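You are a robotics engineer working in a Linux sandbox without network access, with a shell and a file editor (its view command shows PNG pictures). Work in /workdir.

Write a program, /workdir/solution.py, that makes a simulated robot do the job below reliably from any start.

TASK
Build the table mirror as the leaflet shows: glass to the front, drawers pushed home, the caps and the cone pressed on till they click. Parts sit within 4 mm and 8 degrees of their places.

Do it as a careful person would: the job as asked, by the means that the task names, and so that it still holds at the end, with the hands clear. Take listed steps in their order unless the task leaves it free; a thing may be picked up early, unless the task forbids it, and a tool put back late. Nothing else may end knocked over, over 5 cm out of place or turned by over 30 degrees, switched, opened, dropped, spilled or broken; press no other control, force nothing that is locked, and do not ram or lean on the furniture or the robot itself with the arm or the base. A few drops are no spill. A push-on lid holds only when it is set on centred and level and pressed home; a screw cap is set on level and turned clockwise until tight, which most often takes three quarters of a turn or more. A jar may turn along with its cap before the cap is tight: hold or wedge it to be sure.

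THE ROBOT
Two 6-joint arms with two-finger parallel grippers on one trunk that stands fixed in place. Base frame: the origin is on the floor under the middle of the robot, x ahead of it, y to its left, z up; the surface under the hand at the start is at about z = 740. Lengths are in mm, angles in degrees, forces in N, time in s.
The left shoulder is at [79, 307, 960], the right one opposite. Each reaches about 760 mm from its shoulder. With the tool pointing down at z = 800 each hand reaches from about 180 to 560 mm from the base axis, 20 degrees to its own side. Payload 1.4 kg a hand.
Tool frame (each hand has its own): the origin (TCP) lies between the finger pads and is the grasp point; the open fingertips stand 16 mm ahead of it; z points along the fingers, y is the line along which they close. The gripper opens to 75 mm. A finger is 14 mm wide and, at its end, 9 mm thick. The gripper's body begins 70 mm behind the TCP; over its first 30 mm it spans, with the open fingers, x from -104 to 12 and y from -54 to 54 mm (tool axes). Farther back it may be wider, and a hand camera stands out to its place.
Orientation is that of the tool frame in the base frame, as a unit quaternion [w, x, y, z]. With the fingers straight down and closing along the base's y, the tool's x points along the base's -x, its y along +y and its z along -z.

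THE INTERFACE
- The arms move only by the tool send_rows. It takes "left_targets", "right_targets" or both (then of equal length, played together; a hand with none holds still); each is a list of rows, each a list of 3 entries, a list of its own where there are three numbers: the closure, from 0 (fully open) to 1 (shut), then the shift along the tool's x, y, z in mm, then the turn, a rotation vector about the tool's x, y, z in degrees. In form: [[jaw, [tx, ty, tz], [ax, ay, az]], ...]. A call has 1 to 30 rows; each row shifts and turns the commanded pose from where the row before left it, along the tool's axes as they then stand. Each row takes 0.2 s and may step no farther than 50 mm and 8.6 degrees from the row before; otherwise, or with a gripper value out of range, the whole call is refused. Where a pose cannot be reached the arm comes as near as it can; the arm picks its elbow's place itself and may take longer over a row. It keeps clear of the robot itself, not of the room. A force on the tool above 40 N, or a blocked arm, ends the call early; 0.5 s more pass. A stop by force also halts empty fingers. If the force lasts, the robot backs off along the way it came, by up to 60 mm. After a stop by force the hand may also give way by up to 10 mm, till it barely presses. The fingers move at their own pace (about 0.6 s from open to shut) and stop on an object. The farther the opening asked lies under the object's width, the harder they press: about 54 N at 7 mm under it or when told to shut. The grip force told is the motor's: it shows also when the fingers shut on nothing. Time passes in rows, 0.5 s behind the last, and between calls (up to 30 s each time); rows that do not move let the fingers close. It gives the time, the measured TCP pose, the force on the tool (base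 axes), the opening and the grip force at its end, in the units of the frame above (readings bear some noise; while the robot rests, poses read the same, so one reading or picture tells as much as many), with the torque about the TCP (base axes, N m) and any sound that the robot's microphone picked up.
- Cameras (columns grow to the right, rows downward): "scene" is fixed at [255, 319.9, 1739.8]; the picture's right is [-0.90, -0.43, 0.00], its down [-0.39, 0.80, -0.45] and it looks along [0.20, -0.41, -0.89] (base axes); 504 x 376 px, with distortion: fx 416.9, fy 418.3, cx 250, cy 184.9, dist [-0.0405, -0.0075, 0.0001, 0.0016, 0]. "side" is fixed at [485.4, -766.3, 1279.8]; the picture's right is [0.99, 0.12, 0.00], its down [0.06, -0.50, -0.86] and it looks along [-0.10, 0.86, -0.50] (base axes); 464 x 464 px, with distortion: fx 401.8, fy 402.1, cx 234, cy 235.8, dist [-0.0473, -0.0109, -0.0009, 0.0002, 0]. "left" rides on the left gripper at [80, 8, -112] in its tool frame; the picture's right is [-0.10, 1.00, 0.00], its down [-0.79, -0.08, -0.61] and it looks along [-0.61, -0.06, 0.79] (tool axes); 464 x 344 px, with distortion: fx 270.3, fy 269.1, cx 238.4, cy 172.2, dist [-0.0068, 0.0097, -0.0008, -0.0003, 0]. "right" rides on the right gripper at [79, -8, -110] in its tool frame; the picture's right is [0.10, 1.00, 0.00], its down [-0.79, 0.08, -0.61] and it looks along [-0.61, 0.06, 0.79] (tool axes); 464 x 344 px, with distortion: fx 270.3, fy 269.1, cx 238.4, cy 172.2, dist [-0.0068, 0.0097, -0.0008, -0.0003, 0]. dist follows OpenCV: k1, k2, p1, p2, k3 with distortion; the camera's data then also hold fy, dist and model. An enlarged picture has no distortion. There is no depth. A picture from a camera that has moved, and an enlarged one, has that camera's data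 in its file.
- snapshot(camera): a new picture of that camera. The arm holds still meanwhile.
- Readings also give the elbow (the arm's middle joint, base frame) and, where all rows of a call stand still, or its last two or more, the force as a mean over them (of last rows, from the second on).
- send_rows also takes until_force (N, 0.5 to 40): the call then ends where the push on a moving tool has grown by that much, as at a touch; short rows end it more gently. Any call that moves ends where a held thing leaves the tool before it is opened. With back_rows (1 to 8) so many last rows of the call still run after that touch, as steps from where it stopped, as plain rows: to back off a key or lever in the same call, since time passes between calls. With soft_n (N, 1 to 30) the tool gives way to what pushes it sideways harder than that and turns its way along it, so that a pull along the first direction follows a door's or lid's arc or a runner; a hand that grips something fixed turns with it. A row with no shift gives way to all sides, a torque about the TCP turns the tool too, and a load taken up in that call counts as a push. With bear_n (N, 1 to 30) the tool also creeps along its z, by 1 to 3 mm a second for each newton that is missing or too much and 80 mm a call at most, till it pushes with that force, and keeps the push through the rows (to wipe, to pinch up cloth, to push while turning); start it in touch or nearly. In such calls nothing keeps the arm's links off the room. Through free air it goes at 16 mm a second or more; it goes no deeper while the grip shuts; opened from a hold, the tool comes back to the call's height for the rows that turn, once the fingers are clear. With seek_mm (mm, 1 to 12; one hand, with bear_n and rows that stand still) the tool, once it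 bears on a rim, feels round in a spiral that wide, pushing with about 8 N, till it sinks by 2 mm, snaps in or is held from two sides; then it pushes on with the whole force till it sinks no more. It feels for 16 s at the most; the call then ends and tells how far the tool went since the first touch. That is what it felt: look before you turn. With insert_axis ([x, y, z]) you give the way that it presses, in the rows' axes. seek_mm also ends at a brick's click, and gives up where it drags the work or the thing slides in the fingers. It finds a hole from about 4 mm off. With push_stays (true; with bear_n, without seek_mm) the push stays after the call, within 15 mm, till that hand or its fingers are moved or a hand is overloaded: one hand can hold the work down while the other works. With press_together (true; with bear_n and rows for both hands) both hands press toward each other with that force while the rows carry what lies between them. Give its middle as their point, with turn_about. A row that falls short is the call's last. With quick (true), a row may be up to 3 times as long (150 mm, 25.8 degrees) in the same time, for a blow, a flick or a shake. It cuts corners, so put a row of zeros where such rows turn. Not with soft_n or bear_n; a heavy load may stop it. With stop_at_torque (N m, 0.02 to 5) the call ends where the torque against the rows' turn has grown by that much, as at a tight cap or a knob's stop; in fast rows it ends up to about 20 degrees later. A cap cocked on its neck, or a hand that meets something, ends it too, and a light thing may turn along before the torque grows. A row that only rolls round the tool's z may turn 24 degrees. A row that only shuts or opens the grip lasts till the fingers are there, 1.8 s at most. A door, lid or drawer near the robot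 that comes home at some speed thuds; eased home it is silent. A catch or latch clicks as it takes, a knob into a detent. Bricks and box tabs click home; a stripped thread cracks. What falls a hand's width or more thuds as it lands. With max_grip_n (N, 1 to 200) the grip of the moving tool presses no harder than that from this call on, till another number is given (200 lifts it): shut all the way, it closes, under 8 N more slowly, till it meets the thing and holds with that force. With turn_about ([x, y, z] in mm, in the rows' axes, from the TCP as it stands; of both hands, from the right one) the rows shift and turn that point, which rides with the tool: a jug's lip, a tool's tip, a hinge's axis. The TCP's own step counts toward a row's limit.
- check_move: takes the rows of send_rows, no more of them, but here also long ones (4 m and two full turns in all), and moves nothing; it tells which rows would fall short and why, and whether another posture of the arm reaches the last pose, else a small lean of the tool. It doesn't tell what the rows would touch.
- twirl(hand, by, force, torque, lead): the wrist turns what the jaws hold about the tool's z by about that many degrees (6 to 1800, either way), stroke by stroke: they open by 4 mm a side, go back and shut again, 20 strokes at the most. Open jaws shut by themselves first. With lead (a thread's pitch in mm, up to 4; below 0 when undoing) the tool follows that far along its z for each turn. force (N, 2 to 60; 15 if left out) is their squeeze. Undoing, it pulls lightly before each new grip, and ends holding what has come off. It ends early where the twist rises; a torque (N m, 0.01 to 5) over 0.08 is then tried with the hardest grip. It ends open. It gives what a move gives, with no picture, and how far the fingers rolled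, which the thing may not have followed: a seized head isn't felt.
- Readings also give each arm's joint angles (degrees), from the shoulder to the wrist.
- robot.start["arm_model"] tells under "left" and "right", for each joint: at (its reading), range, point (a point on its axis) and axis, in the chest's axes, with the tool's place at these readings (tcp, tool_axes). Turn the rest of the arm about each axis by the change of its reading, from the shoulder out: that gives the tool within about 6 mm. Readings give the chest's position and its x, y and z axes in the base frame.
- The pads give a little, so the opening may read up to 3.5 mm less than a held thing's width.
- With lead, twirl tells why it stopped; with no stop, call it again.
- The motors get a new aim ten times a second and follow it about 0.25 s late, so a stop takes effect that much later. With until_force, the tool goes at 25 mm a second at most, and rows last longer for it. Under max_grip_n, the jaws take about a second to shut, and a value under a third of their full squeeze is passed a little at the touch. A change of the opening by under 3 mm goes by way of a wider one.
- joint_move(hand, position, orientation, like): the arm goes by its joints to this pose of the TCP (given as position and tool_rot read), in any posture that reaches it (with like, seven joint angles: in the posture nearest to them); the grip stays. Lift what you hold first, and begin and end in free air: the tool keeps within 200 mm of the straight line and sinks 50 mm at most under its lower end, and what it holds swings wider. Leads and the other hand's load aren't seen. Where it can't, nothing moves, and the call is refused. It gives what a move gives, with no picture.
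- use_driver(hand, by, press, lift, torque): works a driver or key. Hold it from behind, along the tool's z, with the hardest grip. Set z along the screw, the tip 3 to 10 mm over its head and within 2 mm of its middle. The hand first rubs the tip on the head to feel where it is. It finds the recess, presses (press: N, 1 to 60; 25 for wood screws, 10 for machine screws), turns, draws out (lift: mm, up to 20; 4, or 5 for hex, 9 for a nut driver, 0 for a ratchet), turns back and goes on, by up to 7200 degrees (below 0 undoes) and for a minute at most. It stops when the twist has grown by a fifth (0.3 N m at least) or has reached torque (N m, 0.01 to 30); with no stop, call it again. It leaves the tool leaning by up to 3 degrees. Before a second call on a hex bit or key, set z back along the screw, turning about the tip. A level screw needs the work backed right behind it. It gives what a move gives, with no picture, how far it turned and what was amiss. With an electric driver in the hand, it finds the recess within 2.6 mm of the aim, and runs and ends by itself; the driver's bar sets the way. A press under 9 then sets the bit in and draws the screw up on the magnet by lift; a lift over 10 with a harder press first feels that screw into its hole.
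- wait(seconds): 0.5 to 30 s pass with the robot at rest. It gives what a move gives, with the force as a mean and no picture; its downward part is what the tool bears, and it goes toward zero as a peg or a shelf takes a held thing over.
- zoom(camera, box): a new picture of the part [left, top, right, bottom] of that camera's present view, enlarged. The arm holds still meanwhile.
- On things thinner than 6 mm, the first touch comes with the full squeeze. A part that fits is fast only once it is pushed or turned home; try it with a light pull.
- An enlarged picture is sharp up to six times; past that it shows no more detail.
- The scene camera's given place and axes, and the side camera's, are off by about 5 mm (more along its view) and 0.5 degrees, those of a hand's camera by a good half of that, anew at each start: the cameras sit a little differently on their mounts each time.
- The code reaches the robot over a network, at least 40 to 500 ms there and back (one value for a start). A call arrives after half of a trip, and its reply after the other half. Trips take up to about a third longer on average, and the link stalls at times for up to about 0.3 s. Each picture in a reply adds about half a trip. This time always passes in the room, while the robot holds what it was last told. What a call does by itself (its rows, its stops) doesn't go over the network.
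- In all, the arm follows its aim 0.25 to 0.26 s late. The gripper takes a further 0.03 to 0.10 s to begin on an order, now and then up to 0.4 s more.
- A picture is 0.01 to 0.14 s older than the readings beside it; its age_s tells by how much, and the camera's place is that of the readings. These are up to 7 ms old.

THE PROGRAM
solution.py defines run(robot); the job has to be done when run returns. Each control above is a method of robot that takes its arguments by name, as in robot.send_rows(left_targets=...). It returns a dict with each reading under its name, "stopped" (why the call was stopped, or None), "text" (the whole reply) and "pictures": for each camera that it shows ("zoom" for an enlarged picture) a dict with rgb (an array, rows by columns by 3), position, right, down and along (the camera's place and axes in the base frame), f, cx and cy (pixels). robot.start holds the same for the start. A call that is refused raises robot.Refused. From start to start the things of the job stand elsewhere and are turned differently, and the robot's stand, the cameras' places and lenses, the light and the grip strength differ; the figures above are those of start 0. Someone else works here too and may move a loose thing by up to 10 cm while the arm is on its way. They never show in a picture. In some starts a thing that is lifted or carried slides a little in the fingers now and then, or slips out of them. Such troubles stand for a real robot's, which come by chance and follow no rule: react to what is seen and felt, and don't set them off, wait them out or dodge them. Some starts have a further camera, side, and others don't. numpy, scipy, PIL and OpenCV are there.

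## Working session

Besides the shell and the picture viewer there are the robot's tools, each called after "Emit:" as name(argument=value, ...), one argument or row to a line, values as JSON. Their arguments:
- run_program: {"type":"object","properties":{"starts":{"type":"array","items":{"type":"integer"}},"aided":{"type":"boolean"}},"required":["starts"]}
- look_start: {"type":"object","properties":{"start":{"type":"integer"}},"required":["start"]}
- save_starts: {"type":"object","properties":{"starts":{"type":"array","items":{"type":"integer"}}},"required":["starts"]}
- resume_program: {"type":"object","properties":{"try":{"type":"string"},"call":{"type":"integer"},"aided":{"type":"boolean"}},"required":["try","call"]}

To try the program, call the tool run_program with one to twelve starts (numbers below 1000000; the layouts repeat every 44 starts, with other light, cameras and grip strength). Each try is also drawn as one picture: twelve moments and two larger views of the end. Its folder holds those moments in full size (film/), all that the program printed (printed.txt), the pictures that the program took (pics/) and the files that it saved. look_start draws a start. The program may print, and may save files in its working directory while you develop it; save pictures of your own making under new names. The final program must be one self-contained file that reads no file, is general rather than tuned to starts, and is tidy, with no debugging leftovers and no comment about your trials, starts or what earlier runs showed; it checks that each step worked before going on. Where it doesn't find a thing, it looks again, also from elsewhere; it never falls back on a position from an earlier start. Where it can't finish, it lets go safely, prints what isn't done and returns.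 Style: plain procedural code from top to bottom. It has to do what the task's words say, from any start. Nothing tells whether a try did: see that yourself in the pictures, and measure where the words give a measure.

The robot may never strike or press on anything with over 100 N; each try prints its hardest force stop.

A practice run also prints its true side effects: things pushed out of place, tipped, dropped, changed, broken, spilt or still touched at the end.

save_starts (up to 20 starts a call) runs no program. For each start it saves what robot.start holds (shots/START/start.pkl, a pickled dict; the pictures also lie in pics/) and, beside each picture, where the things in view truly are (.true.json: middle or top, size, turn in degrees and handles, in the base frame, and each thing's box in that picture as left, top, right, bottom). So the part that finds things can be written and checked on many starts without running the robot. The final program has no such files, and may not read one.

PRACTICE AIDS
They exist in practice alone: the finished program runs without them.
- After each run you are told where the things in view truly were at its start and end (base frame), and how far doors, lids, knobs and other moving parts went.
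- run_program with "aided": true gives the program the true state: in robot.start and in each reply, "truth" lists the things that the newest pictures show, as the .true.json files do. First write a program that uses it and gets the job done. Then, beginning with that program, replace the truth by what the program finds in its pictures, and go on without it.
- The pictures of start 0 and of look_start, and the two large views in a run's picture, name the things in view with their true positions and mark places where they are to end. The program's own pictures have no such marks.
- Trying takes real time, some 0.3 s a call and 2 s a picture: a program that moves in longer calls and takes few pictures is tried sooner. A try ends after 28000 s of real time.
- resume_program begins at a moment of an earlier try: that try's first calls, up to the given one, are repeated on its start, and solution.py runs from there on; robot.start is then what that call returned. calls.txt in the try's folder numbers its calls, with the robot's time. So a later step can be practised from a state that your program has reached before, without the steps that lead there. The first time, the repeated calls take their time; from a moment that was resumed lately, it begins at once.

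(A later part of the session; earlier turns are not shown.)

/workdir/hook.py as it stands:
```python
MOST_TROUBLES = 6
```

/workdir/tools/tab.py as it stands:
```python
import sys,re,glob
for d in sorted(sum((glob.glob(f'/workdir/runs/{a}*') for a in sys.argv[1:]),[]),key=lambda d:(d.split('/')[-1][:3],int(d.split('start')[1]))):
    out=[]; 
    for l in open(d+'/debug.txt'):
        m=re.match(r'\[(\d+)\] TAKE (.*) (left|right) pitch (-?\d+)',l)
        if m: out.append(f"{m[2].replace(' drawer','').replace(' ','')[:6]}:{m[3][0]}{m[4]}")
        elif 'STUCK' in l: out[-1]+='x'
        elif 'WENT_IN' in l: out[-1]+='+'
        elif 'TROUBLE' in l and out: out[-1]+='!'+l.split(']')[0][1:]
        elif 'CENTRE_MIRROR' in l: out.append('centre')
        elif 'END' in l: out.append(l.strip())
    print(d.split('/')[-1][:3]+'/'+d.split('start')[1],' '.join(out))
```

```bash
cd /workdir; cat src/plan.py src/parts.py
```

```text
from move import *


# ---------------------------------------------------------------- choosing hand, grip and place

DRAWER_OUT = 42.0     # how far a drawer still stands out when the fingers let go of it
CLEAR = 7.0           # how far before its seat's mouth a part is lined up
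DEPTH = {'drawer': DRAWER_LENGTH - DRAWER_OUT, 'cone': 7.2, 'dish': 4.0, 'post': 22.0, 'mirror': FORK_DEPTH, 'cap': CAP_DEPTH}


def grip(at, heading, pitch, width, cost, seats=True, back=48):
    """A way to hold a part, with the pads' middle at a point of it; the hand stands back so far to look."""
    return {'G': tool_down(at, heading, pitch) @ pose((0, 0, -3)), 'pitch': pitch, 'width': width, 'cost': cost,
            'seats': seats, 'back': pose((0, 0, -back))}


def grips_of(kind):
    if kind == 'chest':
        return [grip(at + (68,), heading, pitch, 22.4, abs(pitch - 10) / 30 + (heading % 180 == 0) * 0.6)
                for at in SOCKETS for heading in (0, 90, 180, 270) for pitch in (-12, 0, 12, 24, 36)]
    if kind == 'drawer':
        return ([grip((0, 4 + pitch / 4, 21), 90, pitch, 58, abs(pitch - 30) / 20 + max(21 - pitch, 0) / 3, back=72 - pitch / 3)
                 for pitch in range(-6, 45, 6)]
                + [grip((0, y, 17), heading, pitch, 58, abs(pitch - 15) / 30 + abs(y - 45) / 60, False)
                   for y in (18, 45, 72) for heading in (90, -90) for pitch in (-12, 0, 15, 30, 40)]
                + [grip(at, heading + turn, pitch, 3, 3, False) for turn in (0, 180) for pitch in (0, 15, 30, 40)
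                   for at, heading in (((0, 88.5, 24), 0), ((-27.5, 45, 24), 90), ((27.5, 45, 24), 90))])
    if kind == 'post':
        return [grip((0, 0, 66), heading, pitch, 13.8, abs(pitch - 24) / 20 + heading / 900)
                for heading in (0, 90) for pitch in (0, 12, 24, 36, 48)]
    if kind == 'mirror':
        return [grip(rot((0, side * angle, 0)) @ (0, 0, 46), 90 + 90 * side, pitch, 9.8, abs(angle) / 40 + (pitch < 0) * 0.5)
                for side in (-1, 1) for pitch, angle in ((-30, 0), (-30, -25), (-15, 0), (0, 0), (15, 0), (30, 0), (30, 25),
                                                         (45, 20), (45, 40), (56, 40))]
    height, width = {'dish': (19.5, 44.2), 'cone': (16, 23.8), 'cap': (15.5, 26.6)}[kind]
    return [grip((0, 0, height), 0, pitch, width, abs(pitch - 12) / 25) for pitch in (-12, -5, 3, 12, 22, 30, 37, 44)]


GRIPS = {kind_of(name): grips_of(kind_of(name)) for name in PARTS}


def twins(name):
    """The turns of a part that leave it the same."""
    step = 15 if kind_of(name) in ROUND else 180 if kind_of(name) == 'post' else 360
    return np.array([pose(turn=(0, 0, yaw)) for yaw in range(0, 360, step)])


def pick_turns(name):
    """The turns in which a part may be taken, with their costs: the mirror and the small parts may rock into the grip."""
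    leans = np.array({'mirror': (0, 5, 9, 12, 15), 'cone': (0, -10, 10), 'cap': (0, -10, 10)}.get(kind_of(name), (0,)))
    turns = np.array([twin @ pose(turn=(lean, 0, 0)) for lean in leans for twin in twins(name)])
    return turns, np.repeat((leans / 6) ** 2, len(twins(name)))


def lift_of(name, T):
    """The shift that frees a part at pose T."""
    return T[..., :3, 2] * 22 if name == 'mirror' else UP * (27 if kind_of(name) == 'post' else 20)


def opening(name, way):
    return min(75, way['width'] + (38 if name == 'mirror' else 20))


def along(T, shift):
    out = np.array(T)
    out[..., :3, 3] += shift
    return out


def reach_cost(hand, poses):
    """Cost of coming near the joints' limits or the trunk, and of a stretched arm, which is unsteady."""
    joints = [joints_for(hand, T) for T in poses]
    margin = np.min([margin_of(q) for q in joints], axis=0)
    stretch = np.maximum(44 - np.minimum(joints[0][..., 2], joints[1][..., 2]), 0)
    corners = np.array([ARM[hand]['mount'][:, 3], (12, -54, -67, 1), (12, 54, -67, 1), (12, 0, 0, 1)]).T
    room = np.min([np.maximum(T[..., 0, :] @ corners - (192, 176, 176, 176), T[..., 2, :] @ corners - 873).min(axis=-1)
                   for T in poses], axis=0)
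    cost = (np.maximum(14 - margin, 0) ** 2 + np.maximum(14 - room, 0) ** 2 + 1.5 * stretch ** 2) / 40
    return np.where((margin > 0) & (room > 0), cost, np.inf)


def stops_of(part, way, shift):
    """Tool poses at a part's pose (or poses): holding it, with it shifted clear, and standing back from it."""
    T = part @ way['G']
    return T, along(T, shift), T @ way['back']


def room_cost(room):
    return np.inf if room < 2.5 else max(14 - room, 0) ** 2 / 25


def out_of_sight(hand, T, spot, but):
    """Whether another thing stands between the spot and the camera of the hand at T."""
    eye = apply(T, ARM[hand]['mount'][:3, 3])
    return any(hidden_by(shape, at, eye, spot[None], grow)[0] for shape, at, grow in screens(but, 4.0))


def pick_room(hand, name, way, part):
    stops = stops_of(part, way, lift_of(name, part))
    room = min(min(room_round(hand_at(hand, T, gap), [name]), arm_room(hand, T), trunk_room(hand, T),
                   over_ground(hand_at(hand, T, 0)[2:]) - 6)
               for T, gap in zip(stops + stops[:1], (opening(name, way), way['width'], opening(name, way), way['width'])))
    return min(room, 6) if out_of_sight(hand, stops[2], stops[0][:3, 3], [name]) else room


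def place_room(hand, name, way, part, shift, onto):
    stops, shape = stops_of(part, way, shift), shape_of(name)
    hands = [hand_at(hand, T, min(75, way['width'] + 10)) for T in stops]
    room = min(min(room_round(pieces[2:], [name]), arm_room(hand, T, [name]), trunk_room(hand, T), over_ground(pieces[2:]) - 6,
                   room_round(pieces[:2], [name] + onto), room_round(pieces[:2], [name]) + 7 * bool(onto))
               for T, pieces in zip(stops, hands))
    room = min(room, room_round([(shape, part), (shape, along(part, shift))], [name, *(onto + list(SEATED) if onto else ['stand'] * (kind_of(name) in STAND_SEATS))]))
    screened = onto and out_of_sight(hand, stops[1], part[:3, 3] + shift, [name, 'chest', 'post 1', 'post 2'])
    return min(room, 4) if screened else room


def reach_table(name, parts, shift, ways):
    """Cost of reaching each pose of a part with each hand and grip."""
    return np.array([[reach_cost(hand, stops_of(parts, way, shift)) for way in ways] for hand in SIDE])


def plan_carry(name, goals, costs, shift, onto=(), then=None):
    """The best hand, grip, turn to take the part in and goal to bring it to (along -shift), or None.

    then gives a further cost for a goal; it is asked only about the promising ones.
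    After troubles, chance has a say, so that the same one is not met again.
    """
    in_hand = HELD.get('name') == name
    ways = [way for way in ([HELD['way']] if in_hand else GRIPS[kind_of(name)]) if way['seats'] or not onto]
    if not ways:
        return None
    if in_hand:
        turns, taking = [np.eye(4)], np.array([[[0.0 if hand == HELD['hand'] else np.inf]] for hand in SIDE])
    else:
        turns, turn_costs = pick_turns(name)
        starts = PLACE[name] @ turns
        taking = reach_table(name, starts, lift_of(name, starts), ways) + turn_costs + [[way['cost']] for way in ways]
        taking += np.random.default_rng(JOB['troubles']).random(taking.shape) * min(JOB['troubles'], 3)
    leaving = reach_table(name, goals, shift, ways) + costs
    checked, asked = set(), []
    while len(checked) < 400:
        total = taking.min(axis=2) + leaving.min(axis=2)
        h, w = np.unravel_index(total.argmin(), total.shape)
        hand, i, j = list(SIDE)[h], taking[h, w].argmin(), leaving[h, w].argmin()
        if np.isinf(total[h, w]):
            break
        if not in_hand and ('take', h, w, i) not in checked:
            checked.add(('take', h, w, i))
            taking[h, w, i] += room_cost(pick_room(hand, name, ways[w], starts[i]))
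        elif ('leave', h, w, j) not in checked:
            checked.add(('leave', h, w, j))
            leaving[h, w, j] += room_cost(place_room(hand, name, ways[w], goals[j], shift, list(onto)))
        elif then and j not in asked:
            asked.append(j)
            further = max(then(goals[j]) - costs[j] - 1.5, 0)
            leaving[:, :, alike(goals, goals[j], 0.1, 35)] += min(further, 5)
            leaving[:, :, j] += max(further - 5, 0)
            if len(asked) == 15:
                leaving[:, :, np.setdiff1d(np.arange(len(goals)), asked)] = np.inf
        else:
            return {'hand': hand, 'way': ways[w], 'turn': turns[i], 'goal': goals[j], 'cost': total[h, w]}
    return None


def free_room(name, poses, but=(), outline_pts=None):
    """How far a part at each pose would lie from the other things; below 0 where it is off the board."""
    cell, corner, board = 3.0, np.array([-420.0, -330.0]), inv(PLACE['board'])
    free = np.ones((220, 280), np.uint8)
    for other in PLACE:
        if other not in ('board', name, *but):
            pts = (apply(board @ PLACE[other], shape_of(other)['corners'])[:, :2] - corner) / cell
            cv2.fillConvexPoly(free, cv2.convexHull(pts.round().astype(np.int32)), 0)
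    distance = np.minimum(cv2.distanceTransform(free, cv2.DIST_L2, 5), 300) * cell
    own = shape_of(name)['probes'] if outline_pts is None else outline_pts
    own = own[np.unique(np.round(own[:, :2] / 12), axis=0, return_index=True)[1]]
    pts = ((board @ poses)[:, :2] @ np.c_[own, np.ones(len(own))].T).transpose(0, 2, 1)
    i, j = np.clip((pts - corner) / cell, 0, (279, 219)).round().astype(int).transpose(2, 0, 1)
    off_board = (np.abs(pts) > (294, 144)).any(axis=(1, 2))
    return np.where(off_board & (outline_pts is None), -1, distance[j, i].min(axis=1))


def board_poses(step, yaws):
    spots = box(np.arange(-270, 271, step), np.arange(-120, 121, step), (0,))
    return PLACE['board'] @ np.array([pose(p, (0, 0, yaw)) for p in spots for yaw in yaws])


LANE = box(np.linspace(-110, 110, 20), np.linspace(-175, 55, 20), (0,))     # what the work needs round the chest


def lane_of(chest):
    return apply(chest, LANE)


def entry_of(name, seat):
    """Where the hand lets go of a part that goes to this seat, and the shift that has it clear of the seat."""
    clear = DEPTH[kind_of(name)] + CLEAR
    return (seat @ pose((0, -DRAWER_OUT - BAY_SUNK, 3)), FRONT * clear) if name in DRAWERS else (seat, UP * clear)


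def work_costs(chests):
    """Cost of reaching all the open seats for each pose of the chest."""
    total = 0
    for name in [name for name in PARTS[1:] if name not in SEATED and name in PLACE]:
        ways = [way for way in GRIPS[kind_of(name)] if way['seats']]
        turns, turn_costs = pick_turns(name)
        starts = PLACE[name] @ turns
        taking = (reach_table(name, starts, lift_of(name, starts), ways) + turn_costs).min(axis=2)
        if kind_of(name) not in STAND_SEATS:
            taking = np.minimum(taking, 5)
        entry, shift = entry_of(name, seats_of(name)[-name.endswith('2')])
        goals = chests[:, None] @ entry @ twins(name)[::1 + (kind_of(name) in ROUND)]
        leaving = reach_table(name, goals, chests[:, None, :3, :3] @ shift, ways).min(axis=3)
        total = total + np.minimum((leaving + (taking + [way['cost'] for way in ways])[:, :, None]).min(axis=(0, 1)), 60)
    return total


def askew(poses):
    """Cost of facing away from the robot."""
    return 3 * (1 + poses[:, 1, 0]) + 25 * np.maximum(poses[:, 1, 0] + 0.45, 0)


def chest_costs(poses):
    """How ill each pose of the chest suits the work: all seats should be in easy reach, with room in front."""
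    room = free_room('chest', poses, ['dish', *SEATED])
    by_drawers = free_room('chest', poses, [name for name in PLACE if name not in DRAWERS or name in SEATED])
    lane = free_room('chest', poses, ['dish', *DRAWERS, *SEATED], LANE)
    in_front = sum(free_room('chest', poses, [n for n in PLACE if n != name or n in SEATED], LANE) < 3 for name in DRAWERS)
    costs = np.where(room < 5, np.inf, np.maximum(22 - room, 0) ** 2 / 40 + np.maximum(45 - by_drawers, 0) ** 2 / 100
                     + (lane < 3) * 5 + 2 * in_front ** 2 + askew(poses))
    chosen = np.argsort(costs)[:min(500, np.isfinite(costs).sum())]
    work = np.full(len(poses), np.inf)
    work[chosen] = work_costs(poses[chosen])
    return costs + work


def whereabouts(name):
    return tool_pose(HELD['hand'])[:3, 3] if HELD.get('name') == name else middle_of(*thing(name))


def spare_poses(name, avoid=None):
    """Free poses for putting a part by, on the board or in the stand, with their costs."""
    kind = kind_of(name)
    if kind in STAND_SEATS:
        poses = np.array([PLACE['stand'] @ seat for seat in STAND_SEATS[kind] if 'stand' in PLACE]).reshape(-1, 4, 4)
        room = np.array([room_round([(shape_of(name), T)], [name, 'stand']) for T in poses])
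    else:
        poses = board_poses(30, (0,) if kind in ROUND else range(0, 360, 30))
        room = free_room(name, poses, SEATED if name == 'chest' else ())
    middles = poses @ np.r_[shape_of(name)['middle'], 1]
    costs = np.maximum(30 - room, 0) ** 2 / 100 + np.linalg.norm(middles[:, :3] - whereabouts(name), axis=1) / 150
    if avoid is not None and kind not in STAND_SEATS:
        distance = np.linalg.norm(middles[:, None, :2] - avoid[None, :, :2], axis=2).min(axis=1)
        costs += np.clip(shape_of(name)['radius'] + 10 - distance, 0, 40) / 2
    keep = room > 8
    return (poses[keep][:, None] @ twins(name)).reshape(-1, 4, 4), np.repeat(costs[keep], len(twins(name)))


def plan_detour(name, goals, costs, shift, onto=()):
    """A plan to put the part by where it can be taken again for one of the goals."""
    poses, spare_costs = spare_poses(name)
    if not len(poses):
        return None
    ways = [way for way in GRIPS[kind_of(name)] if way['seats'] or not onto]
    onward = (reach_table(name, goals, shift, ways) + costs).min(axis=2) + [way['cost'] for way in ways]
    onward = (reach_table(name, poses, lift_of(name, poses), ways) + onward[:, :, None]).min(axis=(0, 1))
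    if kind_of(name) in ROUND:
        onward = np.repeat(onward.reshape(-1, len(twins(name))).min(axis=1), len(twins(name)))

    def then(spot):
        places, held = dict(PLACE), dict(HELD)
        PLACE[name] = spot
        HELD.clear()
        plan = plan_carry(name, goals, costs, shift, onto)
        PLACE.pop(name)
        PLACE.update(places)
        HELD.update(held)
        return plan['cost'] + spare_costs[np.abs(poses - spot).sum(axis=(1, 2)).argmin()] if plan else np.inf

    return plan_carry(name, poses, spare_costs + onward, 20 * UP, then=then)
from shape import *


# ---------------------------------------------------------------- the parts and the gripper
# Each part's origin is the middle of its foot (a drawer's: of its front's foot; the mirror's: its centre),
# with x to the right and y to the back as seen from its front.

TABLE_Z, FELT_Z = 740.0, 748.0
UP, FRONT = np.array([0, 0, 1.0]), np.array([0, -1.0, 0])
CHEST_TOP, BAY_FLOOR, BAY_PITCH, BAY_SUNK = 52.3, 12.1, 64.0, 4.0
SOCKETS, RING, PEG = [(-74.1, 26.5), (74.1, 26.5)], (-40.1, -18.8), (50.1, -21.7)
POST_HEIGHT, FORK_DEPTH, TAB_HALF, CAP_DEPTH, DRAWER_LENGTH = 107.0, 32.0, 10.4, 9.0, 90.0
DRAWERS = {'green drawer': -BAY_PITCH, 'pink drawer': 0.0, 'purple drawer': BAY_PITCH}


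def square(at, half, zs):
    return box((at[0] - half, at[0] + half), (at[1] - half, at[1] + half), zs)


def chest_shape():
    solids = [(box((-98, 98), (-50, 50), (9, CHEST_TOP)), 'white'),
              (turned([(3.8, CHEST_TOP), (3.8, CHEST_TOP + 7.2)], PEG, 12), 'white')]
    solids += [(square(at, 11.2, (CHEST_TOP, 74.2)), 'gold') for at in SOCKETS]
    lines = [(quad((x - 30.15, x + 30.15), (-50,), (11.9, 49.6)), FRONT) for x in DRAWERS.values()]
    lines += [(square(at, 8.5, (74.2,))[[0, 1, 3, 2]], UP) for at in SOCKETS]
    outward = circle(1, 0, n=32)
    for radius, facing in ((25.2, outward), (22.9, -outward)):
        lines += [(circle(radius, CHEST_TOP + 4, RING, 32), UP), (circle(radius, CHEST_TOP, RING, 32), facing)]
    return dict(make_shape(solids, lines), feet=9.0)


def drawer_shape(colour):
    tray = np.vstack([box((-28.9, 28.9), (3, 87), (0, 31.2)), box((-28, 28), (DRAWER_LENGTH,), (2.5, 31.2))])
    return make_shape([(box((-29, 29), (0, 3), (0, 34)), colour), (tray, colour),
                       (along_y(turned([(6.5, -13), (6.5, -6.7)], n=16), 17), 'gold'),
                       (along_y(turned([(3.4, -6.7), (3.4, 0)], n=12), 17), 'gold')],
                      [(quad((-26, 26), (3.3, DRAWER_LENGTH - 3), (31.2,)), UP), (box((-29, 29), (0,), (3,)), FRONT)],
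                      skin_step=4)


def post_shape():
    fork = POST_HEIGHT - FORK_DEPTH
    tines = [np.vstack([box((-6.9, 6.9), (s * 3.1, s * 6.9), (fork, POST_HEIGHT - 3)),
                        box((-6.9, 6.9), (s * 5.7, s * 6.9), (POST_HEIGHT,))]) for s in (-1, 1)]
    return make_shape([(p, 'gold') for p in [square((0, 0), 6.9, (0, fork))] + tines], step=1.0, skin_step=3)


def mirror_shape():
    tabs = [(box((s * 55, s * 80.5), (-2.35, 2.35), (-TAB_HALF, TAB_HALF)), 'rose') for s in (-1, 1)]
    shape = make_shape([(along_y(turned([(56.6, -4.9), (56.6, 4.9)], n=48)), 'rose')] + tabs,
                       [(along_y(circle(51.1, -4.9, n=48)), FRONT)], skin_step=3)
    glass = (shape['skin'][:, 1] < -4.8) & (np.hypot(shape['skin'][:, 0], shape['skin'][:, 2]) < 52)
    shape['skin_colour'][glass] = ''
    return shape


def stand_shape():
    solids = [(box((-83.7, 83.7), (-62, 62), (0, 3.5)), 'white')]
    for s in (-1, 1):
        xs = (s * 74.2 - 7.8, s * 74.2 + 7.8)
        solids += [(square((s * 40, -45), 13, (3.5, 21.6)), 'wood'), (box(xs, (32.2, 57.8), (3.5, 52)), 'wood'),
                   (box(xs, (32.2, 40.9), (52, 66)), 'wood'), (box(xs, (49.1, 57.8), (52, 66)), 'wood')]
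    return make_shape(solids, [(square((s * 40, -45), 9, (21.6,))[[0, 1, 3, 2]], UP) for s in (-1, 1)])


def finger_shape(side):
    """A finger whose pad lies in y = 0; only its outline is trusted."""
    rings = [box((a, b), (0, side * y), (z,)) for z, a, b, y in (
        (14.6, -2.5, 5, 2.8), (12, -6.9, 7, 2.8), (-4, -19.5, 7.7, 4.4), (-24, -31.4, 8.6, 9.6), (-48, -48, 10, 18.9),
        (-68, -66, 11, 21))]
    heel = box((-102, 11), (0, side * 21), (-68, -52))
    shape = make_shape([(np.vstack(pair), 'black') for pair in zip(rings, rings[1:])] + [(heel, '')], step=1.0)
    near_tip = shape['edge'][:, 2] > -44
    shape.update({key: shape[key][near_tip] for key in ('edge', 'way', 'n1', 'n2', 'length')})
    shape['sharp'] = np.zeros(near_tip.sum(), bool)
    return shape


def finger_hull(side):
    """The space that a finger keeps for itself: it touches things as if its hollow back were filled."""
    return make_shape([(np.vstack([box((-8, 7), (0, side * 8), (15,)), box((-100, 11), (0, side * 21), (-68, -57))]), '')],
                      step=4, skin_step=30)


def all_shapes():
    shapes = {name: drawer_shape(name.split()[0]) for name in DRAWERS}
    shapes.update(
        chest=chest_shape(), post=post_shape(), mirror=mirror_shape(), stand=stand_shape(),
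        board=make_shape([(box((-296.8, 296.8), (-146.8, 146.8), (-0.1, 0)), 'felt')], step=3, skin_step=15),
        cap=make_shape([(turned([(13.2, 0), (13.4, 12), (11.4, 17.5), (8.3, 20.2), (2, 22)]), 'white')], step=1, skin_step=2),
        cone=make_shape([(turned([(11.9, 0), (11.95, 8.8), (2.2, 49.2)]), 'yellow')], step=1, skin_step=2),
        dish=make_shape([(turned([(22.05, 0.1), (22.05, 15.8)], n=32), 'blue')], [(circle(19, 15.8, n=32), UP)], 1, 3),
        palm=make_shape([(box((-104, 9), (-54, 54), (-100, -68)), ''), (square((-44, 0), 30, (-205, -100)), '')],
                        step=5, skin_step=30),
        bracket=make_shape([(box((-14, 85), (-14, 14), (-132, -120)), '')], step=5, skin_step=30),
        camera=make_shape([(square((0, 0), 13, (-26, 0)), '')], step=5),
        fingers=(finger_shape(1), finger_shape(-1)), hulls=(finger_hull(1), finger_hull(-1)),
        trunk=make_shape([(box((-150, 160), (-430, 430), (800, 860)), '')]
                         + [(turned([(48, 860), (48, 1010)], (60, y), 12), '') for y in (-300, 300)], step=200, skin_step=500))
    return shapes


SHAPES = all_shapes()


ROUND = ('dish', 'cone', 'cap')
SEATS = {'cone': [pose(PEG + (CHEST_TOP,))], 'dish': [pose(RING + (CHEST_TOP,))],
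         'post': [pose(at + (CHEST_TOP,)) for at in SOCKETS],
         'mirror': [pose((0, SOCKETS[0][1], CHEST_TOP + POST_HEIGHT - FORK_DEPTH + TAB_HALF))],
         'cap': [pose(at + (CHEST_TOP + POST_HEIGHT - CAP_DEPTH,)) for at in SOCKETS],
         **{name: [pose((x, BAY_SUNK - 50, BAY_FLOOR))] for name, x in DRAWERS.items()}}
STAND_SEATS = {'mirror': [pose((0, 45, 64))], 'post': [pose((x, -45, 3.5)) for x in (-40, 40)]}
# colour, width and height of the patch that gives a thing away, and the step between the yaws to try
SEARCHED = {'chest': ('white', 100, 45, 15), 'stand': ('white', 110, 4, 15), 'drawer': (None, 60, 18, 15),
            'dish': ('blue', 40, 9, 360), 'cone': ('yellow', 22, 18, 360), 'cap': ('white', 24, 13, 360)}


def kind_of(name):
    return name.rstrip(' 12').split()[-1]


def shape_of(name):
    return SHAPES[name.rstrip(' 12')]


def seats_of(name):
    """Where on the chest a part belongs."""
    return SEATS[name.rstrip(' 12')]


def gripper_at(T, gap, fingers='fingers'):
    """The two fingers and the palm as (shape, pose)."""
    return [(SHAPES[fingers][0], T @ pose((0, gap / 2, 0))), (SHAPES[fingers][1], T @ pose((0, -gap / 2, 0))),
            (SHAPES['palm'], T)]
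```

```bash
cd /workdir; cat src/find.py src/geo.py; cat tools/lg.sh tools/brief.sh tools/series.py
```

```text
from see import *
from parts import *


# ---------------------------------------------------------------- finding the parts in a view

PLACE, DOUBT = {}, {}      # pose and covariance of each thing that is found
SEATED = {}                # the parts that are on the chest, with their poses in its frame
PARTS = ['chest', 'mirror', 'post 1', 'post 2', *DRAWERS, 'dish', 'cone', 'cap 1', 'cap 2']
FOUND = 0.33               # least score of a fit that counts
TRUNK = (SHAPES['trunk'], np.eye(4))


def thing(name):
    return shape_of(name), PLACE[name]


def riders_of(name):
    """What moves along with a thing, as (shape, pose in its frame)."""
    return [(shape_of(n), T) for n, T in SEATED.items() if name == 'chest']


def screens(but=(), grow=1.5):
    """What may hide a thing, as (shape, pose, margin)."""
    return [thing(name) + (grow,) for name in PLACE if name != 'board' and name not in but]


def covered(view, things, grow):
    """Mask of the pixels on the things' solids."""
    mask = np.zeros(view['rgb'].shape[:2], np.uint8)
    for shape, T in things:
        for solid in shape['solids']:
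            uv, depth = project(view, apply(T, solid))
            if depth.min() > 10:
                cv2.fillConvexPoly(mask, cv2.convexHull(uv.round().astype(np.int32)), 1)
    return cv2.dilate(mask, np.ones((2 * grow + 1,) * 2, np.uint8)) > 0


def set_cast(view, pts):
    """Take the camera's colour cast from the felt that is seen at these points."""
    uv = project(view, pts)[0]
    u, v = uv[in_picture(view, uv)].round().astype(int).T
    a, b, light = (channel[v, u] for channel in chroma(view['rgb']))
    a, b = a - COLOURS['felt'][0], b - COLOURS['felt'][1]
    felt = (np.abs(a) < 0.11) & (np.abs(b) < 0.12) & (light > 3.7) & (light < 5.2)
    if felt.sum() > 30:
        view['cast'] = (float(np.median(a[felt])), float(np.median(b[felt])))


def felt_points():
    return apply(PLACE['board'], box(np.linspace(-280, 280, 40), np.linspace(-130, 130, 20), (0,)))


def find_board(view):
    """The pose of the rectangle that best matches the felt in the view, or None."""
    cell, n, middle = 5.0, 301, np.array([450.0, 0.0, FELT_Z])
    grid = box((np.arange(n) - n // 2) * cell, (np.arange(n) - n // 2) * cell, (0,))
    felt, best = colour_map(view, 'felt') - 0.3, (-1.0, None)
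    for yaw in np.arange(-135.0, -44.0, 3.0):
        T = pose(middle, (0, 0, yaw))
        at = project(view, apply(T, grid))[0].reshape(n, n, 2).astype(np.float32)
        fill = cv2.blur(cv2.remap(felt, at, None, cv2.INTER_LINEAR), (int(300 / cell), int(600 / cell)))
        best = max(best, (fill.max(), T @ pose(grid[fill.argmax()])), key=lambda b: b[0])
    fit = locate([view], [(SHAPES['board'], best[1])], [], spread(10, 10, 2, 0.3, 0.3, 2), 3000)
    return fit['move'] @ best[1] if best[0] > 0.1 and fit['score'] > 0.2 else None


def support(shape, T):
    """The pose let down on the felt or the table, and its doubt in height and tilt."""
    corners = apply(T, shape['corners'])
    over = (np.abs(apply(inv(PLACE['board']), corners)[:, :2]) - (300, 150)).max(axis=1)
    down = shifted(T, (0, 0, -corners[:, 2].min() + shape['feet'] * max(T[2, 2], 0)))
    if over.max() < 8 or over.min() > 0:
        return shifted(down, (0, 0, FELT_Z if over.min() < 0 else TABLE_Z)), (0.3, 0.4, 0.4)
    tilt = 0.6 * np.degrees(np.arctan(8 / np.ptp(shape['corners'][:, :2], axis=0).min() * 2))
    return shifted(down, (0, 0, FELT_Z - 2)), (2.0, tilt, tilt)


def blobs(view, colour, size, height, count):
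    """Where the most of a colour lies that no known thing accounts for, near the board."""
    like = colour_map(view, colour) * ~covered(view, [s[:2] for s in screens()], 1)
    if 'mask' in view:
        like *= ~view['mask']
    rows, cols = like.shape
    pixels = box(np.arange(cols), np.arange(rows), (0,))[:, :2]
    where = at_height(view, pixels, FELT_Z + height)
    local = apply(inv(PLACE['board']), where)
    near = (np.abs(local[:, :2]) < (WHITE_REACH if colour == 'white' else REACH)).all(axis=1)
    scale = view['K'][0, 0] / np.median(project(view, where[near])[1]) if near.any() else 1.0
    fine, coarse = (cv2.GaussianBlur(like, (0, 0), s * size * scale) for s in (0.3, 0.8))
    like = (fine - 0.8 * coarse) * near.reshape(cols, rows).T
    peaks = (like == cv2.dilate(like, np.ones((int(0.8 * size * scale) | 1,) * 2, np.uint8))) & (like > 0.06)
    peaks = np.flatnonzero(peaks.T)
    return where[peaks[np.argsort(-like.T.ravel()[peaks])[:count]]]


REACH, WHITE_REACH = (420, 330), (330, 215)


def guesses(view, name):
    """Poses, with covariances, in which a thing may stand."""
    shape, kind = shape_of(name), kind_of(name)
    out = []
    if kind in STAND_SEATS:
        return [(PLACE['stand'] @ seat, spread(1.5, 1.5, 0.5, 2, 2, 2)) for seat in STAND_SEATS[kind] if 'stand' in PLACE]
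    colour, size, height, step = SEARCHED[kind]
    for spot in blobs(view, colour or name.split()[0], size, height, 3 if step < 360 else 8):
        for yaw in np.arange(0, 360, step):
            T = pose(turn=(0, 0, yaw))
            T, (dz, *tilt) = support(shape, shifted(T, spot - apply(T, shape['middle'])))
            out.append((T, spread(0.15 * size + 2, 0.15 * size + 2, dz, *tilt, 0.4 * step if step < 360 else 0.01)))
    return out


def seek(view, name):
    """Search the whole view for a thing; gives its score, pose and covariance."""
    shape, others = shape_of(name), screens([name])
    body = [(shape, np.eye(4))] + riders_of(name)
    taken = [middle_of(*thing(other)) for other in PLACE if other not in (name, 'board', 'stand')]
    ranked = []
    for T, cov in guesses(view, name):
        if all(np.linalg.norm(middle_of(shape, T) - p) > 12 for p in taken):
            for score, M in search(view, moved(T, body), others, middle_of(shape, T), cov, 300, keep=0):
                ranked.append((score, M @ T, cov))
    ranked.sort(key=lambda r: -r[0])
    best = (0.0, None, None)
    tried = []
    for _, T, cov in ranked:
        if len(tried) == 5 or any(np.less(gap_between(T, other), (8, 25)).all() for other in tried):
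            continue
        tried.append(T)
        fit = locate([view], moved(T, body), others, cov, 600)
        best = max(best, (fit['score'], fit['move'] @ T, fit['cov']), key=lambda b: b[0])
    return best


def joined(tiles, pts, mm_per_px):
    """One view of the space round the points, upright to the board, from pictures of one fixed camera."""
    eye, middle = tiles[0]['cam'][:3, 3], (pts.min(axis=0) + pts.max(axis=0)) / 2
    along = unit(middle - eye)
    down = unit(np.cross(along, PLACE['board'][:3, 0]))
    cam = shifted(np.eye(4), eye)
    cam[:3, :3] = np.c_[np.cross(down, along), down, along]
    f = np.linalg.norm(middle - eye) / mm_per_px
    c = apply(inv(cam), pts)
    uv = f * c[:, :2] / c[:, 2:]
    K = np.array([[f, 0, -uv[:, 0].min()], [0, f, -uv[:, 1].min()], [0, 0, 1]])
    size = tuple(int(n) for n in np.ptp(uv, axis=0))
    total = weight = 0
    for tile in tiles:
        H = K @ cam[:3, :3].T @ tile['cam'][:3, :3] @ np.linalg.inv(tile['K'])
        inset = [np.minimum(np.arange(n), np.arange(n)[::-1]) for n in tile['size'][::-1]]
        w = (np.minimum.outer(*inset).clip(0, 25) * (tile['K'][0, 0] / f) ** 6).astype(np.float32)
        w = cv2.warpPerspective(w, H, size)[..., None] + 1e-12
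        total = total + w * cv2.warpPerspective(tile['rgb'], H, size, flags=cv2.INTER_CUBIC, borderMode=cv2.BORDER_REPLICATE)
        weight = weight + w
    return view_of((total / weight).astype(np.uint8), K, cam)
import numpy as np
import cv2
from scipy.spatial.transform import Rotation


# ---------------------------------------------------------------- rigid motions (mm, degrees)

def rot(vec):
    return cv2.Rodrigues(np.radians(np.asarray(vec, float)))[0]


def rotvec(R):
    return np.degrees(Rotation.from_matrix(R[:3, :3]).as_rotvec())


def pose(p=(0, 0, 0), turn=(0, 0, 0)):
    T = np.eye(4)
    T[:3, :3] = rot(turn)
    T[:3, 3] = p
    return T


def inv(T):
    out = np.eye(4)
    out[:3, :3] = T[:3, :3].T
    out[:3, 3] = -T[:3, :3].T @ T[:3, 3]
    return out


def apply(T, pts):
    return np.asarray(pts, float) @ T[:3, :3].T + T[:3, 3]


def shifted(T, d):
    out = T.copy()
    out[:3, 3] += d
    return out


def unit(v):
    v = np.asarray(v, float)
    return v / np.maximum(np.linalg.norm(v, axis=-1, keepdims=True), 1e-9)


def yaw_of(T):
    return np.degrees(np.arctan2(T[1, 0] - T[0, 1], T[0, 0] + T[1, 1]))


def tilt_of(T):
    return np.degrees(np.arccos(np.clip(T[2, 2], -1, 1)))


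def wrap(a, period=360.0):
    return (a + period / 2) % period - period / 2


def gap_between(A, B):
    """Distance and angle between two poses."""
    return np.linalg.norm(A[:3, 3] - B[:3, 3]), np.linalg.norm(rotvec(inv(A) @ B))


def alike(poses, T, turn, shift):
    """Which poses differ from T by less than about this turn (in radians) and shift."""
    return np.abs((poses - T)[..., :3, :] / (turn, turn, turn, shift)).max(axis=(-1, -2)) < 1


def blend(A, B, s):
    T = A @ pose(turn=s * rotvec(inv(A) @ B))
    T[:3, 3] = (1 - s) * A[:3, 3] + s * B[:3, 3]
    return T


def tool_down(p, heading=0.0, pitch=0.0, roll=0.0):
    """Tool pose whose camera faces along heading; pitch leans the fingers that way, roll sideways."""
    return pose(p, (0, 0, heading)) @ pose(turn=(roll, 0, 0)) @ pose(turn=(0, 180 - pitch, 0))
#!/bin/sh
# lg.sh RUNDIR FROMPATTERN N [GREP-V] : short log
sed -n "/$2/,\$p" runs/$1/debug.txt | sed 's/  */ /g; s/\[ /[/g; s/ \]/]/g' | grep -v "^\[[0-9]*\] [lr] [0-9]* d" | grep -v "chest moved \[" | sed 's/fix \[[^]]*\]//; s/slid \[[^]]*\]//; s/ t=[0-9]*$//' | grep -v "${4:-XXX}" | cut -c1-170 | head -${3:-50}
#!/bin/sh
# brief.sh RUNDIR : main events
grep -E "TAKE|TROUBLE|STUCK|WENT_IN|MEASURE|END|Error|MUCH|PUSH_HOME" runs/$1/debug.txt | sed 's/  */ /g; s/\[ /[/g; s/ \]/]/g; s/ t=[0-9]*$//; s/ inchest \[[^]]*\]//; s/ True / /; s/(\([0-9.]*\),[0-9.]*,\([0-9]*\))/(\2)/; s/ est .*//; s/ drawer//' | grep -v "${2:-XXX}" | cut -c1-130
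import sys; sys.path.insert(0,'/workdir/tools')
import st, numpy as np
run,key,n0=sys.argv[1],sys.argv[2],int(sys.argv[3])
n1=int(sys.argv[4]) if len(sys.argv)>4 else 10**6
R=st.replies(run); last=None; clock=0
for n,(c,k,r) in enumerate(R):
    clock=r.get('clock',clock)
    tr=r.get('truth') or []
    ch=[t for t in tr if 'chest' in t['name']]
    if n<n0 or n>n1 or not ch: continue
    ch=ch[0]
    a=np.radians(ch['yaw']); Rm=np.array([[np.cos(a),-np.sin(a),0],[np.sin(a),np.cos(a),0],[0,0,1]])
    s=' | '.join(f"{((np.array(t['centre'])-ch['centre'])@Rm).round(1)} y{t.get('yaw')} t{t.get('tilt')}" for t in tr if key in t['name'])
    if s and s!=last: print(n,c,round(clock),ch['centre'],ch['yaw'],s); last=s
```

```bash
cd /workdir; cat src/debug.py; python3 tools/tab.py 025
```

```text
# ================================================================ development only
import pickle as _pk, time as _time, os as _os, traceback as _tb, zlib as _zl
np.set_printoptions(precision=1, suppress=True, linewidth=220)
_D = {'n': 0, 'log': None, 'rec': None, 'truth': {}, 'looks': 0, 't0': _time.time(), 'views': [], 'depth': 0}


def _say(*a):
    if _D['log'] is None:
        _D['log'] = open('debug.txt', 'w')
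    print(f"[{_D['n']}]", *a, file=_D['log'], flush=True)


def _truth_of(name):
    key = {'chest': 'chest', 'mirror': 'round', 'drawer': name.split()[0] + ' mini', 'post': 'mirror post', 'cap': 'post cap',
           'dish': 'dish', 'cone': 'cone', 'stand': 'stand', 'board': 'board'}[kind_of(name)]
    return [t for t in _D.get('last', []) if key in t['name']]


def _rel(name, T):
    """estimate and truth in the chest's frame"""
    if 'chest' not in PLACE and HELD.get('name') != 'chest':
        return ''
    C = PLACE.get('chest', T)
    mid = lambda n, X: apply(X, (0, 0, 37) if n == 'chest' else shape_of(n)['middle'])
    est = mid(name, T)
    if name == 'chest':
        tr = _truth_of(name)
        return f"est {est} y{yaw_of(T):.1f} t{tilt_of(T):.1f}" + (f" true {tr[0]['centre']} y{tr[0]['yaw']} t{tr[0]['tilt']}" if tr else '')
    out = f"inchest {apply(inv(C), T[:3, 3])} r{rotvec(inv(C) @ T)}"
    tc, tr = _truth_of('chest'), _truth_of(name)
    if tc and tr:
        off = np.array(tc[0]['centre']) - mid('chest', C)
        t = min(tr, key=lambda t: np.linalg.norm(t['centre'] - off - est))
        out += f" err {(est + off - t['centre']) @ C[:3, :3]} ttilt {t.get('tilt')}"
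    return out


_command = command
def command(control, **kw):
    if not _os.environ.get('REPLAY'):
        with open('states.pkl', 'ab') as f:
            _pk.dump((_D['n'], {k: v for k, v in JOB.items() if k not in ('robot', 'now', 'views', 'screens')}, ARM, HELD, SEATED, PLACE, DOUBT, DONE), f)
    _D['n'] += 1
    r = _command(control, **kw)
    if _D['rec'] is None:
        _D['rec'] = open('replies.pkl', 'wb') if not _os.environ.get('REPLAY') else False
        if _D['rec']:
            _pk.dump(JOB['robot'].start, _D['rec'])
    if _D['rec']:
        slim = dict(r, pictures={c: dict(p, rgb=cv2.imencode('.png', p['rgb'])[1]) for c, p in r.get('pictures', {}).items()})
        _pk.dump((control, kw, slim), _D['rec']); _D['rec'].flush()
    if r.get('truth'):
        _D['last'] = r['truth']
    if control in ('send_rows', 'wait'):
        h = 'left' if 'left_targets' in kw else 'right'
        rows = kw.get(h + '_targets', [])
        opts = {k: v for k, v in kw.items() if 'targets' not in k}
        extra = {k: v for k, v in r.items() if not k.startswith(('left', 'right', 'chest')) and k not in ('text', 'clock', 'pictures', 'truth') and v}
        net = np.sum([row[1] for row in rows], axis=0) @ read_pose(h)[:3, :3].T if rows else 0
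        _say(f"  {h[0]} {len(rows)} d{net} {opts or ''} p{np.array(r[h + '_position'])} F{np.array(r[h + '_force'])} gap {r[h + '_finger_gap']} {extra or ''}")
    return r


_take_view = take_view
def take_view(camera, box=None):
    v = _take_view(camera, box)
    _D['views'].append(v)
    return v


def _overlay(view, things, others, text=''):
    im = view['rgb'][..., ::-1].copy()
    if things:
        pts, _, _, owner = outline(view, things, others, 5)
        for p in project(view, pts)[0]:
            cv2.circle(im, (int(p[0] * 16), int(p[1] * 16)), 8, (0, 255, 255), -1, cv2.LINE_AA, 4)
    cv2.putText(im, text, (3, 14), 0, 0.45, (255, 255, 255), 1)
    return im


_match_room = match_room
def match_room(*a):
    _D['fit'] = _match_room(*a)
    return _D['fit']


_locate = locate
def locate(*a, **k):
    r = _locate(*a, **k)
    _D.setdefault('loc', []).append(f"{r['score']:.2f}({r['share']:.2f},{r['colour']:.2f},{r['amount']:.0f})")
    return r


_look = look
def look(hand, name='board', *a, **k):
    _D['views'], _D['loc'], _D['fit'] = [], [], None
    before, was, held = tool_pose(hand), dict(PLACE), HELD.get('T')
    t = _time.time()
    verdict = _look(hand, name, *a, **k)
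    T, fit = tool_pose(hand), _D['fit']
    _say(f"LOOK {hand[0]} {name} {verdict} fix {as_vector(T @ inv(before), T[:3, 3])[:3]}"
         + (f" m {fit['matched']:.0f}/{fit['amount'].sum():.0f}" if fit else ''), *_D['loc'])
    if name != 'board' and verdict == 'found':
        d = as_vector(PLACE[name] @ inv(was[name]), middle_of(*thing(name)))
        _say(f"   {name} moved{' MUCH' if abs(d).max() > 2 else ''} {d} {_rel(name, PLACE[name])}")
    if HELD.get('hand') == hand:
        d = as_vector(HELD['T'] @ inv(held), np.zeros(3))
        _say(f"   held {HELD['name']} slid{' MUCH' if abs(d).max() > 2.5 else ''} {d} {_rel(HELD['name'], T @ HELD['T'])}")
    ims = [_overlay(v, [thing(n) for n in PLACE] + load_of(hand, T), [p + (1.0,) for h in SIDE for p in gripper_at(tool_pose(h), read_gap(h))],
                    f"{_D['n']} {name}") for v in JOB['views']]
    _os.makedirs('dbg', exist_ok=True)
    cv2.imwrite(f"dbg/{_D['n']:04d}.jpg", np.hstack([im[:344] if len(im) >= 344 else np.pad(im, ((0, 344 - len(im)), (0, 0), (0, 0))) for im in ims]), [1, 90])
    return verdict


_look_across = look_across
def look_across(hand, near):
    _D['views'], _D['loc'] = [], []
    before = held_pose()
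    _look_across(hand, near)
    d = as_vector(held_pose() @ inv(before), near.mean(axis=0)).reshape(2, 3) @ PLACE['chest'][:3, :3]
    _say(f"ACROSS {hand[0]}", *_D['loc'], f"held {HELD['name']} by {d.ravel()} {_rel(HELD['name'], held_pose())}")
    h = HELD['hand']
    cv2.imwrite(f"dbg/{_D['n']:04d}.jpg", _overlay(_D['views'][0], [thing(n) for n in PLACE] + load_of(h, tool_pose(h)),
                [p + (1.0,) for h in SIDE for p in gripper_at(tool_pose(h), read_gap(h))], f"{_D['n']} across"), [1, 90])


_measure = measure
def measure(name, *a):
    _D['loc'] = []
    at, score, plain = _measure(name, *a)
    _say('MEASURE', name, plain, *_D['loc'], 'NONE' if score < FOUND else
         f"off {middle_of(shape_of(name), at) - middle_of(shape_of(name), seat_near(name, at))} " + _rel(name, PLACE['chest'] @ at))
    return at, score, plain


_push = push
def push(hand, *a, **k):
    lag = _push(hand, *a, **k)
    _say('   lag', lag @ PLACE['chest'][:3, :3] if 'chest' in PLACE else lag)
    return lag


_went_in = went_in
def went_in(name, *a):
    r = _went_in(name, *a)
    _say('WENT_IN' if r else 'STUCK', name, JOB['heard'].split())
    return r


_take_stock = take_stock
def take_stock(view, names):
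    _D['loc'] = []
    r = _take_stock(view, names)
    _say('STOCK missing', [n for n in names if n not in PLACE], '; '.join(f"{n} {_rel(n, PLACE[n])}" for n in PLACE if n == 'chest'))
    _os.makedirs('dbg', exist_ok=True)
    cv2.imwrite(f"dbg/{_D['n']:04d}s.jpg", _overlay(view, [thing(n) for n in PLACE], []), [1, 90])
    return r


def _traced(name):
    inner = globals()[name]
    def outer(*a, **k):
        _say(name.upper(), *[x for x in a if isinstance(x, str)],
             *[f"{x['hand']} pitch {x['way']['pitch']} w {x['way']['width']} cost {x['cost']:.1f}"
               for x in a if isinstance(x, dict) and 'way' in x], f"t={_time.time() - _D['t0']:.0f}")
        try:
            return inner(*a, **k)
        except Trouble as e:
            if not getattr(e, 'said', False):
                _say('TROUBLE', e); e.said = True
            raise
    globals()[name] = outer


for _n in ('survey', 'calibrate', 'take', 'approach', 'line_up', 'let_go', 'put_down', 'set_chest', 'push_home', 'bring', 'recover', 'inspect', 'centre_mirror', 'next_step'):
    if _n in globals():
        _traced(_n)

def restore(robot, run_dir, n):
    """state of an earlier try after its call n"""
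    with open(f'/workdir/runs/{run_dir}/states.pkl', 'rb') as f:
        while True:
            st = _pk.load(f)
            if st[0] == n:
                break
    for store, saved in zip((JOB, ARM, HELD, SEATED, PLACE, DOUBT, DONE), st[1:]):
        store.clear()
        store.update(saved)
    JOB.update(robot=robot, now=robot.start, heard='', troubles=JOB.get('troubles', 0))
    _D['n'] = n
    cv2.setNumThreads(1)
    if 'left_position' not in robot.start:
        command('wait', seconds=0.5)


_run = run
def run(robot):
    try:
        if _os.path.exists('/workdir/hook.py'):
            exec(open('/workdir/hook.py').read(), globals())
        _run(robot)
    except Exception:
        _say(_tb.format_exc())
        print('CRASH', _tb.format_exc().splitlines()[-1])
    _say(f"END t={_time.time() - _D['t0']:.0f} cpu={_time.process_time():.0f}")
025/2 chest:l24 pink:l30+ green:l30+ purple:l24+ cone:r12+ dish:l44xxxxxxxx!350xxxxxxxx!479xxxxxxxx!593xxxxxxxx!707xxxxxxxx!821xxxxxxxx!930 [962] END t=1779 cpu=228
025/4 purple:l24+ pink:l30+ green:l24+ cone:r12+ dish:l37+ post1:l36+ post2:r24+ mirror:r30+ cap1:r12+ cap2:l30+ [395] END t=709 cpu=88
025/6 dish:l12 chest:l12 pink:l24+ green:l30+ purple:l24+ cone:r12+ dish:l12+ post1:l36x+ post2:r24xx+ mirror:r45+ cap2:r22+ cap1:l22+!539 [563] END t=966 cpu=114
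025/7 chest:l36 pink:l30+ purple:l15 purple:l24+ green:l12+ cone:r12+ dish:l12+ post2:l36+ post1:r24+ mirror:r45+ cap1:r30+ cap2:l22+ [459] END t=764 cpu=89
025/9 chest:l12 pink:l15 pink:r24+ green:l18+!184 purple:l18+ cone:r12+ dish:l12+ post1:r36+ post2:r24+ mirror:r45+ cap2:r22+ cap1:r30+ [483] END t=825 cpu=98
025/10 dish:l12 chest:l-12 purple:l24+ green:l15!134 green:l15 green:l24+ pink:l30!213 pink:l30+ cone:r12+ dish:l12!310 dish:l12+ post2:r48+ post1:r24+ mirror:r45+ cap1:r44!468 cap2:r22+ cap1:l22!508 cap1:l22!524 [540] END t=894 cpu=108
025/11 chest:l12 pink:l24+ green:l24!108 purple:l24+ green:l24!182 green:l40 green:l30+ cone:r3+ dish:r44xxxxxxxx!428xxxxxxxx!562xxxxxxxx!696xxxxxxxx!825 [857] END t=1519 cpu=191
025/12 chest:r24 pink:l30+ green:l30+ purple:r30+ cone:r12+ dish:l22+ post1:r24+ post2:r24+ mirror:r30xx+!390 centre mirror:r30!418 centre mirror:r30 cap1:r-5+ cap2:r22xx+ [539] END t=988 cpu=109
```

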